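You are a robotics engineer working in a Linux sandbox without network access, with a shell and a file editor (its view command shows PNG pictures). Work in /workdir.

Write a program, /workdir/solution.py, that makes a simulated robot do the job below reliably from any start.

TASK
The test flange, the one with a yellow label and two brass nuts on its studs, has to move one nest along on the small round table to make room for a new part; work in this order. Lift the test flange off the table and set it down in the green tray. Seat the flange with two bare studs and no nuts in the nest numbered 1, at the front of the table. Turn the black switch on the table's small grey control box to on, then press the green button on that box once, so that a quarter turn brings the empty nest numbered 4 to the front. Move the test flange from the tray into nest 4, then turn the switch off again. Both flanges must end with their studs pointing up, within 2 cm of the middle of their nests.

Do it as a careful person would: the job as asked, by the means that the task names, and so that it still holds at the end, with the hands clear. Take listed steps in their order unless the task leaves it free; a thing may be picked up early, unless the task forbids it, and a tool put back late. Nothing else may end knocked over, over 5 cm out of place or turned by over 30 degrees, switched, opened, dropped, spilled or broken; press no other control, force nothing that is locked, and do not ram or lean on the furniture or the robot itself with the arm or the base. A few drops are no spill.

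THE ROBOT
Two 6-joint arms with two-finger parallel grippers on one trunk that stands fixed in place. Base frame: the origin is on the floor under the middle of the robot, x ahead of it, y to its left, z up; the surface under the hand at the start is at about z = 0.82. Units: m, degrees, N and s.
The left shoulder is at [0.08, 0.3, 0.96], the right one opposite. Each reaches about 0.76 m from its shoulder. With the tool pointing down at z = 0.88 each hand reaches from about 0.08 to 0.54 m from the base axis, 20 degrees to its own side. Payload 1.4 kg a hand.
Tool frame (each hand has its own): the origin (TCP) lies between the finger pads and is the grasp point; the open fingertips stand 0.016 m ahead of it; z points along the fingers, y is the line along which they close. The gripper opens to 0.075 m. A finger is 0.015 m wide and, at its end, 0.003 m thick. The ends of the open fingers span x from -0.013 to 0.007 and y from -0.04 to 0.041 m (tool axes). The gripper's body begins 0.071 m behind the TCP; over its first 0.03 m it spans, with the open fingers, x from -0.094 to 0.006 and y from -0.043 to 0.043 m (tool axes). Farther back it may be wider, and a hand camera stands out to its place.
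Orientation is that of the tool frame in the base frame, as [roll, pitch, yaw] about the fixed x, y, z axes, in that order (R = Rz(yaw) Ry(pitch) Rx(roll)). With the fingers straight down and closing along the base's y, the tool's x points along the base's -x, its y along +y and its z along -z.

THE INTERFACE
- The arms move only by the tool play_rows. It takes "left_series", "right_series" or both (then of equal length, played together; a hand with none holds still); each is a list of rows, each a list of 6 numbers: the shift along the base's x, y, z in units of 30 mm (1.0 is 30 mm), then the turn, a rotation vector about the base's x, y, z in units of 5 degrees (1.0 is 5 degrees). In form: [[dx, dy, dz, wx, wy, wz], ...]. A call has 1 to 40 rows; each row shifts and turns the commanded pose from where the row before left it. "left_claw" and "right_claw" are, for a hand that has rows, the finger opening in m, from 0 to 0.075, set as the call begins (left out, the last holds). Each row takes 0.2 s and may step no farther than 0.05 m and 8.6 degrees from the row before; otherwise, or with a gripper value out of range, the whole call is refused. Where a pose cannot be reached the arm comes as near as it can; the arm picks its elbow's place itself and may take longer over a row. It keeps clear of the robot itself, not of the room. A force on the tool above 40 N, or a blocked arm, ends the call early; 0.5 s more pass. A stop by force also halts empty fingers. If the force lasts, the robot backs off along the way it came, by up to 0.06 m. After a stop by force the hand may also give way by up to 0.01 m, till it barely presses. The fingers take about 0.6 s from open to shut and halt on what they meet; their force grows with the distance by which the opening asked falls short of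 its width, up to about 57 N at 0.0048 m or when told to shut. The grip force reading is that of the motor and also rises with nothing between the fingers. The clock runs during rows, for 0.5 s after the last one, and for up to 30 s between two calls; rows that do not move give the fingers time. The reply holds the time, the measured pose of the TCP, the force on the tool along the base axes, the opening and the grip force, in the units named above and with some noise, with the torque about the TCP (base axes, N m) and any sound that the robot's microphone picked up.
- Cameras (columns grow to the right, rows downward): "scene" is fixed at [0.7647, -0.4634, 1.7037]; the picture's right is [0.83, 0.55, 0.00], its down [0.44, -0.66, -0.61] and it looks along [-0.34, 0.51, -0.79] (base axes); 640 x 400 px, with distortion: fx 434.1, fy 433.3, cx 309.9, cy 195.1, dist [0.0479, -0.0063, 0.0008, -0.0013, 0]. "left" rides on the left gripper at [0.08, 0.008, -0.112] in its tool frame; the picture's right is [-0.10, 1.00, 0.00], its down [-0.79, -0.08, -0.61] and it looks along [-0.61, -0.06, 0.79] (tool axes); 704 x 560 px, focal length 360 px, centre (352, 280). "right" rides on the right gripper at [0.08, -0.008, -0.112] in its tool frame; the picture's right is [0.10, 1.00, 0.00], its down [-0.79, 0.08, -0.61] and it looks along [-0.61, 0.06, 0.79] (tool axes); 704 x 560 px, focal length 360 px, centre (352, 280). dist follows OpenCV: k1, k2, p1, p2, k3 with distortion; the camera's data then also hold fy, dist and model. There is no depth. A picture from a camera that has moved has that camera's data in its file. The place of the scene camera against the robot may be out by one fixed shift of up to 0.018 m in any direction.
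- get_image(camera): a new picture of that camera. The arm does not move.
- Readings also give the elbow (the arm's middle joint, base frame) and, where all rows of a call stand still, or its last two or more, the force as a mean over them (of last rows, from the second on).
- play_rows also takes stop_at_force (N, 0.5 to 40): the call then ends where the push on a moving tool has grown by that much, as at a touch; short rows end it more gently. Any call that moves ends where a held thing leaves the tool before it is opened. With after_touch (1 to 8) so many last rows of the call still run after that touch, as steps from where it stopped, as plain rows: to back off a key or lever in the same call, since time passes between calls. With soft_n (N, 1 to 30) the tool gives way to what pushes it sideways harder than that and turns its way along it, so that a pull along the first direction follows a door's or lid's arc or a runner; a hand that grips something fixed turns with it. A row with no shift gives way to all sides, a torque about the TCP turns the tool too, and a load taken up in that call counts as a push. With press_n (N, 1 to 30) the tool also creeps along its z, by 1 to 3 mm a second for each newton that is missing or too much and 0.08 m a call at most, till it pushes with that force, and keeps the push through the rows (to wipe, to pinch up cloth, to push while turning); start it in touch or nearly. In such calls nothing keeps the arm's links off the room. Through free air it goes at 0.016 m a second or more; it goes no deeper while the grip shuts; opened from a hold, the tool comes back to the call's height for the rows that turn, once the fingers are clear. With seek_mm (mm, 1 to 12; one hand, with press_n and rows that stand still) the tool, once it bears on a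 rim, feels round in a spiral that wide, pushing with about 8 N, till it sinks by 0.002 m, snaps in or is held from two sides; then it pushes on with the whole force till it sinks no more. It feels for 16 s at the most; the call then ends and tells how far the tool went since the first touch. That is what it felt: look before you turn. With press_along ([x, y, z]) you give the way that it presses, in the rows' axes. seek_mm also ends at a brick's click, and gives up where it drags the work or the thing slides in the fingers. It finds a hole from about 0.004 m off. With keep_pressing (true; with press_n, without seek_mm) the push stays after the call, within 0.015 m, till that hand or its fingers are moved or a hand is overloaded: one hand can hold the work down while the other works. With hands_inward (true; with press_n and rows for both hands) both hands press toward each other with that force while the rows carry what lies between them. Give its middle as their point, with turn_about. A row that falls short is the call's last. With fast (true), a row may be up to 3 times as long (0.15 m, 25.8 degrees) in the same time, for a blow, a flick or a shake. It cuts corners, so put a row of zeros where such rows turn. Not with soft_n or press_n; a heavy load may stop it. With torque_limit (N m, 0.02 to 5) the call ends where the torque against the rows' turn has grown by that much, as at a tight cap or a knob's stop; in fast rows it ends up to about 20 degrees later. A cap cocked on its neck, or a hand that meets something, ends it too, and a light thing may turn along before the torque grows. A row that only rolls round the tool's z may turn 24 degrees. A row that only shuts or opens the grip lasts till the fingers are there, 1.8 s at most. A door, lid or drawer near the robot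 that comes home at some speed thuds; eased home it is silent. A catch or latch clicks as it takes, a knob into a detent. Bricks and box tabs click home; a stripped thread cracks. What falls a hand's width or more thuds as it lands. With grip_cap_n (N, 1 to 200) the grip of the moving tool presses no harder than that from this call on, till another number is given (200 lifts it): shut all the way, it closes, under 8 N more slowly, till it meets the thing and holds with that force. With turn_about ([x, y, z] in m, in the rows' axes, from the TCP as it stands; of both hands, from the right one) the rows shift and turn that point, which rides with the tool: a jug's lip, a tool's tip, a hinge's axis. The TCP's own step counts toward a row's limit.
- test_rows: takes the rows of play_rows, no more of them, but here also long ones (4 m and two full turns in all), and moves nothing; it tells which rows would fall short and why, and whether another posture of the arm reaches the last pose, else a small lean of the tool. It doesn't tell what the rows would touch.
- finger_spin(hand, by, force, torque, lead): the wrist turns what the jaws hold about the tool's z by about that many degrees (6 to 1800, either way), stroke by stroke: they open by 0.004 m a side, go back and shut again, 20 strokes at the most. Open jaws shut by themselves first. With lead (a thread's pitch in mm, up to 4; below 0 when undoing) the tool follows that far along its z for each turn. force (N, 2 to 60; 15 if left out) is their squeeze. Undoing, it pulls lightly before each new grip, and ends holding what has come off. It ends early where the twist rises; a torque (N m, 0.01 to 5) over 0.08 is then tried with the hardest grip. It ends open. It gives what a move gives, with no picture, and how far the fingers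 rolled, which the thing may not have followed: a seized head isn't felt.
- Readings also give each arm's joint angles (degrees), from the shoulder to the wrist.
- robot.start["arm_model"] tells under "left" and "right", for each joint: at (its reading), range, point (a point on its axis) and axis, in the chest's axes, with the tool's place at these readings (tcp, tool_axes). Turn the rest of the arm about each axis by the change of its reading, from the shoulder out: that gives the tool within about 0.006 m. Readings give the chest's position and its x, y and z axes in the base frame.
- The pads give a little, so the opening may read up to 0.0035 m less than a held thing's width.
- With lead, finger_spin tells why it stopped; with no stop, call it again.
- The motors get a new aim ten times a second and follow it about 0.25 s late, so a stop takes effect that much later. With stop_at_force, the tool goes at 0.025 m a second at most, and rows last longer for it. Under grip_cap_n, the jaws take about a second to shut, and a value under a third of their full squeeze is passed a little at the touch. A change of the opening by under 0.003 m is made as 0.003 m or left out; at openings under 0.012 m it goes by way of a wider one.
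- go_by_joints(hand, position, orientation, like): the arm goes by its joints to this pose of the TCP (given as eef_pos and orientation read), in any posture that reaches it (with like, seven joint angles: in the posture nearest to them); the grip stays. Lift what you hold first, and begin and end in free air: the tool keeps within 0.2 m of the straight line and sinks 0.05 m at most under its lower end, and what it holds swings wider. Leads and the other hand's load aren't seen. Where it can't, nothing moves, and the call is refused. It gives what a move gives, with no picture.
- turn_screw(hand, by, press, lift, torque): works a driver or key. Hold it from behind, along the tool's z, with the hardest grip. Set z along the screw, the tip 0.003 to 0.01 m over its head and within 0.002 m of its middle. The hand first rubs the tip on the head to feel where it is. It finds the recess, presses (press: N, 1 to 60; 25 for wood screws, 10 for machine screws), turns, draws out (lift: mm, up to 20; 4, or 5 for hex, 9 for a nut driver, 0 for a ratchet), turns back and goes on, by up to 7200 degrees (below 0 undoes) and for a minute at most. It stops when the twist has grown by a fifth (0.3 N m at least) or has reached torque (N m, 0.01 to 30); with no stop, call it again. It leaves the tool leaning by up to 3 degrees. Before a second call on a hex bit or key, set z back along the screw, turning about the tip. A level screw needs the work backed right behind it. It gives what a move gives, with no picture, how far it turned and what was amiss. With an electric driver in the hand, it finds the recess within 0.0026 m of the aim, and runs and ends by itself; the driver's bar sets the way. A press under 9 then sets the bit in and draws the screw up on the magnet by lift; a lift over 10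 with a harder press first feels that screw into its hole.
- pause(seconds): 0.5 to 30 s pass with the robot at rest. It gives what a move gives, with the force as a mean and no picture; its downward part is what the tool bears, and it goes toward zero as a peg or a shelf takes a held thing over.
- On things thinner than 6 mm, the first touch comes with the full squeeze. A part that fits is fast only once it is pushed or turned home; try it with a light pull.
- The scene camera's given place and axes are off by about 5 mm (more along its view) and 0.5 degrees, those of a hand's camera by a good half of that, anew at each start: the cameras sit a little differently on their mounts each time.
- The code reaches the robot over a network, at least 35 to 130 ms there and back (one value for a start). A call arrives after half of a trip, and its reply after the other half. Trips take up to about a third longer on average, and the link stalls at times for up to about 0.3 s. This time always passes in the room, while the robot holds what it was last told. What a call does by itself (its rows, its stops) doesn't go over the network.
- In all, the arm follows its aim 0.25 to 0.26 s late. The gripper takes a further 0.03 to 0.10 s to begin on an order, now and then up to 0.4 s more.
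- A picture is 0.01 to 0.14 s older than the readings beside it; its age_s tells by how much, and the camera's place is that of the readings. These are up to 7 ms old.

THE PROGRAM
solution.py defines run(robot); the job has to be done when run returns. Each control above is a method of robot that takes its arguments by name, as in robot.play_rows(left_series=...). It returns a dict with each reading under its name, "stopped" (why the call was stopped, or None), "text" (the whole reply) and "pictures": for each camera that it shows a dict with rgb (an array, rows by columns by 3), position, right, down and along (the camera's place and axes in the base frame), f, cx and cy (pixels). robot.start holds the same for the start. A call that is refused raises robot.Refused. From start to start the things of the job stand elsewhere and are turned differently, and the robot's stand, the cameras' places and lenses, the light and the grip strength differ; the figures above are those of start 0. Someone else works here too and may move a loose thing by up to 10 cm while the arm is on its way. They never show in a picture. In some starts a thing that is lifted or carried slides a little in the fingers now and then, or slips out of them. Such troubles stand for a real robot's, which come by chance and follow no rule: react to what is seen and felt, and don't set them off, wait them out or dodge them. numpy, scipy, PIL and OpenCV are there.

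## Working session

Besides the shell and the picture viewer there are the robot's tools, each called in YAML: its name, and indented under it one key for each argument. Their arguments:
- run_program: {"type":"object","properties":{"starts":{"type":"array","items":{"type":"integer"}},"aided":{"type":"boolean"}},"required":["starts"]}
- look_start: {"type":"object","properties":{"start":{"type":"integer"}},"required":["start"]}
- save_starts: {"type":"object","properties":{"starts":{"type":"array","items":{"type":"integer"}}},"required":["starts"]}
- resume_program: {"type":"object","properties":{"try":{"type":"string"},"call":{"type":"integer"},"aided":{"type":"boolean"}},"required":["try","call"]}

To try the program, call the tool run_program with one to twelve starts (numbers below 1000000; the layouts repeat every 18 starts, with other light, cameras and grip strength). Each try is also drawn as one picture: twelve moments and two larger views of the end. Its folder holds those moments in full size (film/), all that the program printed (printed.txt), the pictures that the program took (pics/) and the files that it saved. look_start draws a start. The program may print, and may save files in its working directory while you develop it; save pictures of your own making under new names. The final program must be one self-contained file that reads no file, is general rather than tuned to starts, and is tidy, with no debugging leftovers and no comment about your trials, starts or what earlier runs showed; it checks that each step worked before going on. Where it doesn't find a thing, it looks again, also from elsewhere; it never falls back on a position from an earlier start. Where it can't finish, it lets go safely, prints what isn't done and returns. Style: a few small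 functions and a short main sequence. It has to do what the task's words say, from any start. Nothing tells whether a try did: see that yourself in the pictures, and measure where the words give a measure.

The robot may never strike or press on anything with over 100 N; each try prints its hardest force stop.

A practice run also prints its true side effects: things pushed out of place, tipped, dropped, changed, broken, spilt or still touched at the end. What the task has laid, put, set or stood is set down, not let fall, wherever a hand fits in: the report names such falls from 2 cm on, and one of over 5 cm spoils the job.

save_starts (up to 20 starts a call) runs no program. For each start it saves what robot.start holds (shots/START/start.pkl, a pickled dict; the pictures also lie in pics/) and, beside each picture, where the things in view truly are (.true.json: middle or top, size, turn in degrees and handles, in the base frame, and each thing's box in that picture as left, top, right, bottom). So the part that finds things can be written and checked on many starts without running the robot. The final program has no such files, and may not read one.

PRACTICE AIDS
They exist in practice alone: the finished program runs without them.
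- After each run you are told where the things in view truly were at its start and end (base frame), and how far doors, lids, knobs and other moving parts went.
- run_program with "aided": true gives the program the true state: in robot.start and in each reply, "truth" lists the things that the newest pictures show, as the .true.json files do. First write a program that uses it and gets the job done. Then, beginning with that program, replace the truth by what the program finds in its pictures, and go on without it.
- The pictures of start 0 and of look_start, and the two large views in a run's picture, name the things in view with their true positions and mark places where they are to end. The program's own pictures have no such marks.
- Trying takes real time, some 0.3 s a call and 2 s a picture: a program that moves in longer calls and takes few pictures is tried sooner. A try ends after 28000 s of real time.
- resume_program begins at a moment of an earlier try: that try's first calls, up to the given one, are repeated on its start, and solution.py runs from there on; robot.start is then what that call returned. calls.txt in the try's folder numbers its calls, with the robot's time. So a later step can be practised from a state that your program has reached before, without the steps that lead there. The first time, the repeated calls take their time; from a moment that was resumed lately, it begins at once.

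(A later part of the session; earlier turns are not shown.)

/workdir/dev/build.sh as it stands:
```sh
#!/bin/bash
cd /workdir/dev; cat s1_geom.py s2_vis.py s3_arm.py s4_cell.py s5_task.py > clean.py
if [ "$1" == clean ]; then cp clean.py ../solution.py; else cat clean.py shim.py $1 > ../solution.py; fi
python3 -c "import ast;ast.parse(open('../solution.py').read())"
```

```bash
cd /workdir/dev && cat s5_task.py shim.py devlib.py sheet.py
```

```text
# ---------------------------------------------------------------- moving a flange

def hover_over(arm, T):
    return arm.raised(T, T[2, 3] + 0.045)


def look_for(cell, arm, flange):
    """Updates the flange's pose from where the hand is, or else from elsewhere; true if it had not moved."""
    view, before = arm.look(), flange.pose
    if before[2, 3] > TRAY_RIM:
        cell.align(arm, view)
    seen = cell.spot_flange(view, flange, before)
    if seen is None:
        seek = partial(cell.seek_flange, flange=flange, near=before, within=0.16)
        flange.pose = cell.find(flange.name, seek, before, [view])
        return False
    flange.pose = seen
    return apart(seen, before) < 0.012


def pick_up(cell, arm, flange):
    """Lifts the flange by a stud and gives its pose in the hand, or None if that did not work."""
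    arm.travel(hover_over(arm, best_grip(cell, arm, flange)), claw=AJAR, rest=1)
    if not look_for(cell, arm, flange):
        return None
    grip = best_grip(cell, arm, flange)
    if not (arm.travel(hover_over(arm, grip)) and arm.move(grip, step=0.012) and arm.settle()):
        return None
    arm.fingers(0.0)
    if not arm.holds():
        let_go(arm)
        return None
    held = inv(grip) @ flange.pose
    arm.load = (-flange.weight, apply(held, [0, 0, 0.006]))
    arm.move(grip, arm.raised(grip, max(TRAVEL_HEIGHT, grip[2, 3] + 0.04)), step=0.015)
    return held


def let_go(arm):
    arm.load = None
    arm.fingers(AJAR)
    arm.move(hover_over(arm, arm.target), step=0.015, rest=1)


def check_tray(cell, view):
    seen = cell.spot_tray(view, cell.tray)
    if seen is None:
        seen = cell.spot_tray(cell.scene())
    if seen is not None:
        cell.tray = seen


def set_down(cell, arm, flange, held, places):
    """Carries the flange to the best of the places, looks again from above it, and eases it down."""
    place = None
    for _ in range(4):
        cost, new = best_place(cell, arm, flange, held, places(cell))
        if not np.isfinite(cost):
            raise Stuck(f"the hand finds no way to set down the {flange.name}")
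        close = place is not None and apart(new @ held, place @ held) < 0.025
        place = new
        if close or not arm.holds():
            break
        arm.travel(arm.raised(place, max(TRAVEL_HEIGHT - 0.02, place[2, 3] + 0.04)), step=0.02, rest=2)
        view = arm.look()
        if places is nest_places:
            cell.align(arm, view)
        else:
            check_tray(cell, view)
        fit = view.search(flange.model, arm.tool() @ held, spread(0.006, 0.008, 6, 8), slack=0.002, samples=6000)[0]
        if fit.support > 0.4 and arm.holds():
            held = inv(arm.tool()) @ fit.pose
    if arm.holds():
        arm.move(hover_over(arm, place), lifted(place, 0.008), step=0.012)
        arm.settle(0.003)
    if arm.holds():
        arm.move(place, step=0.01)
        arm.load = None
        arm.move(lifted(place, -0.003), step=0.012)
    where = arm.tool() @ held
    flange.pose = flat(*where[:2, 3], cell.floor_at(where), yaw_of(where))
    let_go(arm)


def in_tray(cell, flange, strict):
    rim = apply(flange.pose, np.c_[PLATE, np.zeros(len(PLATE))])
    return outside(cell.tray, TRAY_HALF, rim).max() < 0.003 and tilt_of(flange.pose) < 8


def in_nest(cell, flange, strict):
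    askew = abs((yaw_of(flange.pose) - yaw_of(cell.nest()) + 90) % 180 - 90)
    return apart(flange.pose, cell.nest()) < (0.006 if strict else 0.014) and (askew < 10 or not strict)


def transfer(cell, arm, flange, places, arrived):
    """Moves the flange until the hand's camera shows it in its place."""
    tries = 0
    for _ in range(14):
        held = pick_up(cell, arm, flange)
        if held is None:
            continue
        set_down(cell, arm, flange, held, places)
        tries += 1
        look_for(cell, arm, flange)
        if arrived(cell, flange, strict=tries < 3):
            return arm.park()
    raise Stuck(f"the {flange.name} does not get to its place")


# ---------------------------------------------------------------- the control box

def switch_angle(view, box):
    """Where the blade of the switch points, in degrees from the box's own ahead."""
    angles = np.arange(-75, 76, 3.0)
    return angles[np.argmax([view.support(blade_model, box @ flat(0, 0, 0, angle), 1.5)[0] for angle in angles])]


def look_at_box(cell, arm):
    for distance, swing in ((0.05, 0), (0.09, 15), (0.09, -15)):
        arm.travel(arm.vantage(apply(cell.box, BUTTON / 3), distance, BOX_TOP + 0.1, 30, swing), claw=OPEN, rest=1)
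        view = arm.look()
        seen = cell.spot_box(view, cell.box)
        if seen is not None:
            cell.box = seen
            return switch_angle(view, seen)
    raise Stuck("the hand does not see the control box")


def hover_at_box(cell, arm, local, claw):
    """Brings the hand over a pose given in the box's frame and finds the box again from there."""
    arm.travel(hover_over(arm, cell.box @ local), claw=claw, rest=1)
    seen = cell.spot_box(arm.look(), cell.box)
    if seen is not None:
        cell.box = seen
    return seen is not None


def least_lean(arm, poses_at):
    for lean in range(26, 56, 2):
        if arm.posture(np.array([lifted(T, 0.015) for T in poses_at(lean)]))[0].all():
            return lean
    raise Stuck("the control box is out of reach")


def set_switch(cell, goal):
    """Takes the blade of the switch between the fingers and swings the hand about its axis."""
    arm = cell.arm_for(cell.box)
    for _ in range(4):
        angle = look_at_box(cell, arm)
        if abs(angle - goal) < 10:
            return
        angles = np.linspace(angle, goal + 4 * np.sign(goal), 13)

        def arc(lean):
            return [flat(0, 0, 0, a) @ hand_pose([-0.003, 0, 0.026], 0, lean) for a in angles]

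        path = arc(least_lean(arm, lambda lean: [cell.box @ T for T in arc(lean)]))
        if hover_at_box(cell, arm, path[0], 0.03) and arm.move(cell.box @ path[0], step=0.012) and arm.settle():
            arm.fingers(0.0)
            if arm.holds():
                arm.move(*[cell.box @ T for T in path[1:]], step=0.025, rest=1)
            arm.fingers(0.03)
        arm.move(hover_over(arm, arm.target), step=0.015)
    raise Stuck("the switch does not turn")


def press_button(cell, arm, force):
    """Presses the button once with the tips of the shut fingers; false if the hand did not get there."""
    tip, heading = np.array([0.005, 0, 0.016]), arm.bearing(cell.box[:3, 3]) - yaw_of(cell.box)

    def on_button(lean):
        return hand_pose(BUTTON, heading, lean) @ pose(-tip)

    local = on_button(least_lean(arm, lambda lean: [cell.box @ on_button(lean)]) + 4)
    if not (hover_at_box(cell, arm, local, 0.0) and arm.move(lifted(cell.box @ local, 0.005), step=0.012) and arm.settle()):
        return False
    arm.move(cell.box @ local, step=0.005)
    arm.load = (force, tip)
    arm.move(lifted(cell.box @ local, -0.004), step=0.012, rest=1)
    arm.load = None
    arm.move(cell.box @ local, hover_over(arm, cell.box @ local), step=0.02)
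    return True


def quarters_turned(cell, arm):
    """Watches the table until it rests with the bare flange in the front nest (0) or one nest on (1)."""
    for distance, height in ((0.33, 1.02), (0.33, 1.02), (0.30, 1.05), (0.36, 1.0), (0.30, 1.05)):
        arm.travel(arm.vantage(cell.table[:3, 3], distance, height, 30), rest=10)
        view = arm.look()
        if cell.align(arm, view):
            if view.support(ring_model, cell.nest(), 1.5)[0] > 0.3:
                return 1
            if cell.spot_flange(view, cell.bare, cell.nest()) is not None:
                return 0
    raise Stuck("it is not to be seen whether the round table has turned")


def index_table(cell):
    arm = cell.arm_for(cell.box)
    watcher, = (each for each in cell.arms if each is not arm)
    for force in (5, 8, 11):
        if press_button(cell, arm, force) and quarters_turned(cell, watcher) == 1:
            cell.bare.pose = cell.nest(1)
            return arm.park()
    raise Stuck("the round table does not turn")


# ---------------------------------------------------------------- the job

def run(robot):
    cell = Cell(robot)
    steps = [
        ("find the things", cell.survey),
        ("test flange into the tray", lambda: transfer(cell, cell.arm_for(cell.tray), cell.test, tray_places, in_tray)),
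        ("bare flange into nest 1", lambda: transfer(cell, cell.arm_for(cell.bare.pose), cell.bare, nest_places, in_nest)),
        ("switch on", lambda: set_switch(cell, ON)),
        ("quarter turn", lambda: index_table(cell)),
        ("test flange into nest 4", lambda: transfer(cell, cell.arm_for(cell.tray), cell.test, nest_places, in_nest)),
        ("switch off", lambda: set_switch(cell, OFF)),
    ]
    for done, (_, step) in enumerate(steps):
        try:
            step()
        except Stuck as why:
            print(f"Stopped: {why}. Not done: {', '.join(name for name, _ in steps[done:])}.")
            break
    for arm in cell.arms:
        arm.park()


# ======== practice-only logging ========
import pickle as _pk, traceback as _tb, sys as _sys, time as _time
np.set_printoptions(suppress=True, linewidth=250)
_LOG=[]; _FITS=[]; _T=[0.0]; _N=[0]
def _show(T): return 'None' if T is None else f"{(T[:3,3]*1000).round(1)} yaw {yaw_of(T):.1f} tilt {np.degrees(T[:2,2]).round(1)}"
def _who():
    f=_sys._getframe(2); names=[]
    while f and len(names)<3:
        n=f.f_code.co_name
        if n not in ('play','w','<lambda>','run','_run','<genexpr>','look','scene') and not n.startswith('_'): names.append(n)
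        f=f.f_back
    return '<'.join(names)
class _Robot:
    def __init__(s,r): s._r=r; s.start=r.start; s.Refused=r.Refused; _LOG.append(('start',{},r.start,''))
    def __getattr__(s,name):
        def w(**kw):
            who=_who()
            try: r=getattr(s._r,name)(**kw)
            except s._r.Refused as e:
                print('REFUSED',name,e); _LOG.append((name,kw,str(e),who)); raise
            _LOG.append((name,kw,r,who)); _T[0]=r.get('time_s',_T[0]); _N[0]+=1
            if name=='get_image': print(f"#{len(_LOG)-1} picture {kw['camera']} {who}")
            elif name!='play_rows': print(f"#{len(_LOG)-1} {name} {who}",r['stopped'])
            return r
        return w
_play=Arm.play
def _wplay(s,aims,**kw):
    who=_who(); ok=_play(s,aims,**kw); L=s.state
    extra=[l for l in L['text'].split('\n') if not l.startswith(('left_','right_','chest','time_s','left joints allow','right joints allow'))]
    e=gap(s.tool(),s.target); T=s.target
    print(f"#{len(_LOG)-1} {s.hand[0]} t={L['time_s']:.0f} {who} to={(T[:3,3]*1000).round().astype(int)} h={np.degrees(np.arctan2(-T[0,1],T[1,1])):.0f} l={180-tilt_of(T):.0f} err={(e[:3]*1000).round(1)} {np.degrees(e[3:]).round(1)} op={s.reading('opening')*1000:.1f} {'' if ok else 'EARLY'} {L['stopped'] or ''} {extra or ''}")
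    _FITS.append(('play',len(_LOG)-1,s.hand,s.aim.copy(),s.target.copy(),s.bias.copy(),s.load))
    return ok
Arm.play=_wplay
_search=View.search
def _wsearch(s,model,guess,span,*a,**kw):
    r=_search(s,model,guess,span,*a,**kw); name=getattr(model,'__name__',None) or ('test' if model.keywords['nuts'] else 'bare')
    idx=next((i for i in range(len(_LOG)-1,-1,-1) if isinstance(_LOG[i][2],dict) and any(p is s.picture for p in _LOG[i][2].get('pictures',{}).values())),-1)
    print(f"     {name}@{idx} span={span[0]*1000:.0f} {_show(r[0].pose)} moved={(gap(r[0].pose,guess)[:3]*1000).round()} q={np.round([f.support for f in r[:3]],2)} shown={r[0].shown:.2f}")
    _FITS.append(('fit',idx,name,s.T.copy(),np.packbits(s.free),guess.copy(),span.copy(),[(f.pose,f.support,f.shown) for f in r],s.picture['rgb'].shape))
    return r
View.search=_wsearch
_correct=Arm.correct
def _wcorrect(s,*a):
    _correct(s,*a); print(f"     bias {s.hand} {(s.bias[:3,3]*1000).round(1)} {np.degrees(gap(s.bias,np.eye(4))[3:]).round(1)}")
Arm.correct=_wcorrect
_angle=switch_angle
def switch_angle(*a):
    r=_angle(*a); print('     switch angle',r); return r
_run=run
def run(robot):
    try: _run(_Robot(robot))
    except Exception: print(_tb.format_exc())
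    finally: _pk.dump((_LOG,_FITS),open('log.pkl','wb'))
    print('\n'*30)
import pickle,os,json,time,sys
np.set_printoptions(suppress=True,linewidth=220)
from sheet import sheet
def draw(view,items,scale=2,crop=None,flip=True,margin=25):
    im=cv2.resize(np.uint8((np.exp(view.colour)-20).clip(0,255))[:,:,::-1],None,fx=scale,fy=scale,interpolation=cv2.INTER_CUBIC); allp=[]
    for model,T in items:
        E=placed(T,model(view.eye(T))); uv,n,off,w,seen=view.match(E,1)
        for u,nn,ww,s in zip(uv,n,w,seen):
            if not s: continue
            c=(u+.5)*scale-.5; t=np.array([nn[1],-nn[0]])*2.0
            cv2.line(im,tuple(np.int32((c-t)*16)),tuple(np.int32((c+t)*16)),(0,255,0) if ww>.4 else (0,0,255),1,cv2.LINE_AA,4); allp.append(c)
    if crop and allp:
        a=np.maximum(np.min(allp,0)-margin,0).astype(int); b=(np.max(allp,0)+margin).astype(int); im=im[a[1]:b[1],a[0]:b[0]]
    return im[::-1,::-1].copy() if flip else im
def show(T): return f"{(T[:3,3]*1000).round(1)} yaw {yaw_of(T):.1f} tilt {np.degrees(T[:2,2]).round(1)}"
def truths(i):
    T={}
    for c in ('scene','left','right'):
        for t in json.load(open(f'/workdir/shots/{i}/pics/000_{c}.true.json'))['things']: T.setdefault(t['name']+('_top' if 'top' in t else ''),t)
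    return T
def start(i): return pickle.load(open(f'/workdir/shots/{i}/start.pkl','rb'))
import sys,pickle,cv2,numpy as np
def sheet(ims,cols,out,scale=1.0):
    H=max(i.shape[0] for i in ims);W=max(i.shape[1] for i in ims)
    ims=[np.pad(i,((0,H-i.shape[0]),(0,W-i.shape[1]),(0,0))) for i in ims]
    while len(ims)%cols: ims.append(np.zeros_like(ims[0]))
    m=np.vstack([np.hstack(ims[i:i+cols]) for i in range(0,len(ims),cols)])
    if scale!=1: m=cv2.resize(m,None,fx=scale,fy=scale,interpolation=cv2.INTER_AREA if scale<1 else cv2.INTER_CUBIC)
    cv2.imwrite(out,m)
if __name__=='__main__':
    L=pickle.load(open(sys.argv[1]+'/log.pkl','rb')); idx=eval(sys.argv[2]); cols=int(sys.argv[3]); sc=float(sys.argv[4]) if len(sys.argv)>4 else 1
    ims=[]
    for i in idx:
        im=L[i]['pic']['rgb'][:,:,::-1].copy()
        if L[i]['cam']!='scene': im=im[::-1,::-1].copy()
        cv2.putText(im,f"{i} {L[i]['tag']}",(5,22),0,0.7,(0,255,255),2); ims.append(im)
    sheet(ims,cols,'/workdir/v/a.png' if len(sys.argv)<6 else sys.argv[5],sc)
```

```bash
cd /workdir/dev && ./build.sh
```

```text
(no output)
```

run_program:
  starts: [1]
  aided: true

```text
start 1: the program ran to its end; ended at 220 s after 141 calls; force stops 0; side effects: none; picture: runs/005_start1/film.png
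truly, at the start (base frame, m): studded test flange middle [0.688, 0.03, 0.905], turned -90.0 degrees; green tray top [0.456, 0.172, 0.823], turned 40.0 degrees; bare studded flange middle [0.465, -0.113, 0.837], turned -90.0 degrees; round table nest one top [0.687, 0.025, 0.888], turned -90.0 degrees; round table power switch middle [0.631, -0.198, 0.872], turned to 0.0 degrees (shut 0.0, open 90.0); round table index button middle [0.631, -0.259, 0.865], slid to -0.0 (shut 0.0, open 0.004); round table nest four top [0.815, 0.153, 0.888], turned 180.0 degrees; green tray middle [0.456, 0.172, 0.84], turned 40.0 degrees; brass nut middle [0.688, 0.076, 0.898], turned -90.0 degrees; brass nut middle [0.688, -0.016, 0.898], turned -90.0 degrees; stud middle [0.741, -0.528, 0.827], turned -25.0 degrees
truly, at the end (base frame, m): studded test flange middle [0.688, 0.025, 0.905], turned -91.0 degrees; green tray top [0.456, 0.172, 0.823], turned 40.0 degrees; bare studded flange middle [0.818, -0.102, 0.907], turned -1.0 degrees; round table nest one top [0.814, -0.103, 0.888], turned 0.0 degrees; round table power switch middle [0.631, -0.198, 0.872], turned to 90.0 degrees (shut 0.0, open 90.0); round table index button middle [0.631, -0.259, 0.865], slid to -0.0 (shut 0.0, open 0.004); round table nest four top [0.687, 0.026, 0.888], turned -90.0 degrees; green tray middle [0.456, 0.172, 0.84], turned 40.0 degrees; steel cup middle [0.71, -0.38, 0.845], turned -90.0 degrees
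truly, parts that move: round table power switch turns from 0 (shut) to 90 (open) degrees: 0 at the start, 0 to 90 on the way, 90 at the end; round table index button slides from 0 (shut) to 4 (open) mm: -0 at the start, -0 to 4 on the way, -0 at the end; small round table turns from 0 (shut) to 360 (open) degrees: -0 at the start, -0 to 89.7 on the way, 89.7 at the end; scale power button slides from 0 (shut) to 4 (open) mm: -0 at the start, -0 to -0 on the way, -0 at the end; scale pan slides from 0 (shut) to 8 (open) mm: -0 at the start, -0 to -0 on the way, -0 at the end; scale tare button slides from 0 (shut) to 4 (open) mm: -0 at the start, -0 to -0 on the way, -0 at the end
] op=39.4   
#125 l t=191 fingers<pick_up<transfer to=[480 217 854] h=-24 l=53 err=[ 1.1 -0.6 -0.3] [-0.1 -0.2  0.1] op=8.4   
#126 l t=194 move<pick_up<transfer to=[480 217 960] h=-24 l=53 err=[-1.8  0.6 -8.5] [0.2 1.2 0.1] op=8.4   
#127 l t=198 move<travel<set_down to=[680  78 957] h=-15 l=52 err=[0.9 1.2 9.3] [-0.1 -0.5 -0.6] op=8.4   
#128 picture left set_down<transfer<<module>
     table_model@128 span=15 [820.1  29.5 888.3] yaw 0.0 tilt [-0.1 -0.3] moved=[1. 1. 0.] q=[0.42 0.42] shown=0.98
     bias left [-5.3  0.3 -3.3] [-1.7 -1.5  0.3]
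     test@128 span=6 [678.3  32.9 932.7] yaw 89.9 tilt [ 0.5 -0.3] moved=[-2.  1. -5.] q=[0.74 0.73 0.73] shown=0.88
#129 l t=200 move<set_down<transfer to=[693  74 929] h=-15 l=53 err=[-4.1  1.7 -1. ] [ 0.5  1.3 -0.1] op=8.4   
#130 l t=201 settle<set_down<transfer to=[693  74 929] h=-15 l=53 err=[ 3.7 -0.5  1.6] [-0.3 -1.1 -0. ] op=8.4   
#131 l t=202 settle<set_down<transfer to=[693  74 929] h=-15 l=53 err=[ 0.1  0.2 -2. ] [ 0.3  0.5 -0.1] op=8.4   
#132 l t=203 move<set_down<transfer to=[693  74 921] h=-15 l=53 err=[ 2.  -0.4 -1. ] [-0.1 -0.3 -0. ] op=8.4   
#133 l t=204 move<set_down<transfer to=[693  74 918] h=-15 l=53 err=[-0.2  0.8  0.4] [0.2 0.2 0. ] op=8.4   
#134 l t=205 fingers<let_go<set_down to=[693  74 918] h=-15 l=53 err=[0.  1.  0.1] [0.1 0.2 0.1] op=40.3   
#135 l t=207 move<let_go<set_down to=[682  78 963] h=-15 l=53 err=[ 2.7 -0.1 -5.5] [ 0.1  0.2 -0. ] op=40.3   
#136 picture left look_for<transfer<<module>
     table_model@136 span=15 [820.2  29.  889.7] yaw -0.3 tilt [0.1 0.2] moved=[1. 1. 2.] q=[0.51] shown=0.99
     bias left [-3.5 -1.8 -2.6] [-2.  -1.6  0.3]
     test@136 span=20 [691.4  26.4 887.7] yaw 90.0 tilt [ 0.1 -0.1] moved=[ 0. -3. -0.] q=[0.66 0.66 0.66] shown=1.00
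#137 l t=212 move<travel<park to=[ 330  330 1020] h=-0 l=25 err=[3.7 0.4 0.9] [ 0.4 -0.3  0.3] op=40.3   
#138 r t=216 move<travel<look_at_box to=[ 584 -226  960] h=8 l=30 err=[-2.6 -2.6  2.9] [ 0.1 -0.3  0. ] op=75.1   
#139 picture right look_at_box<set_switch<<module>
     box_model@139 span=25 [ 632.9 -197.1  856.2] yaw 0.2 tilt [0.4 0.2] moved=[-1.  1. -1.] q=[0.86 0.86 0.86] shown=1.00
     switch angle -54.0
Stopped: the control box is out of reach. Not done: switch off.
#140 l t=217 move<travel<park to=[ 330  330 1020] h=-0 l=25 err=[3.6 0.5 0.8] [ 0.4 -0.3  0.3] op=40.3   
#141 r t=220 move<travel<park to=[ 330 -330 1020] h=-0 l=25 err=[ 2.5 -2.6  0.4] [-0.1 -0.4 -0.4] op=75.1
```

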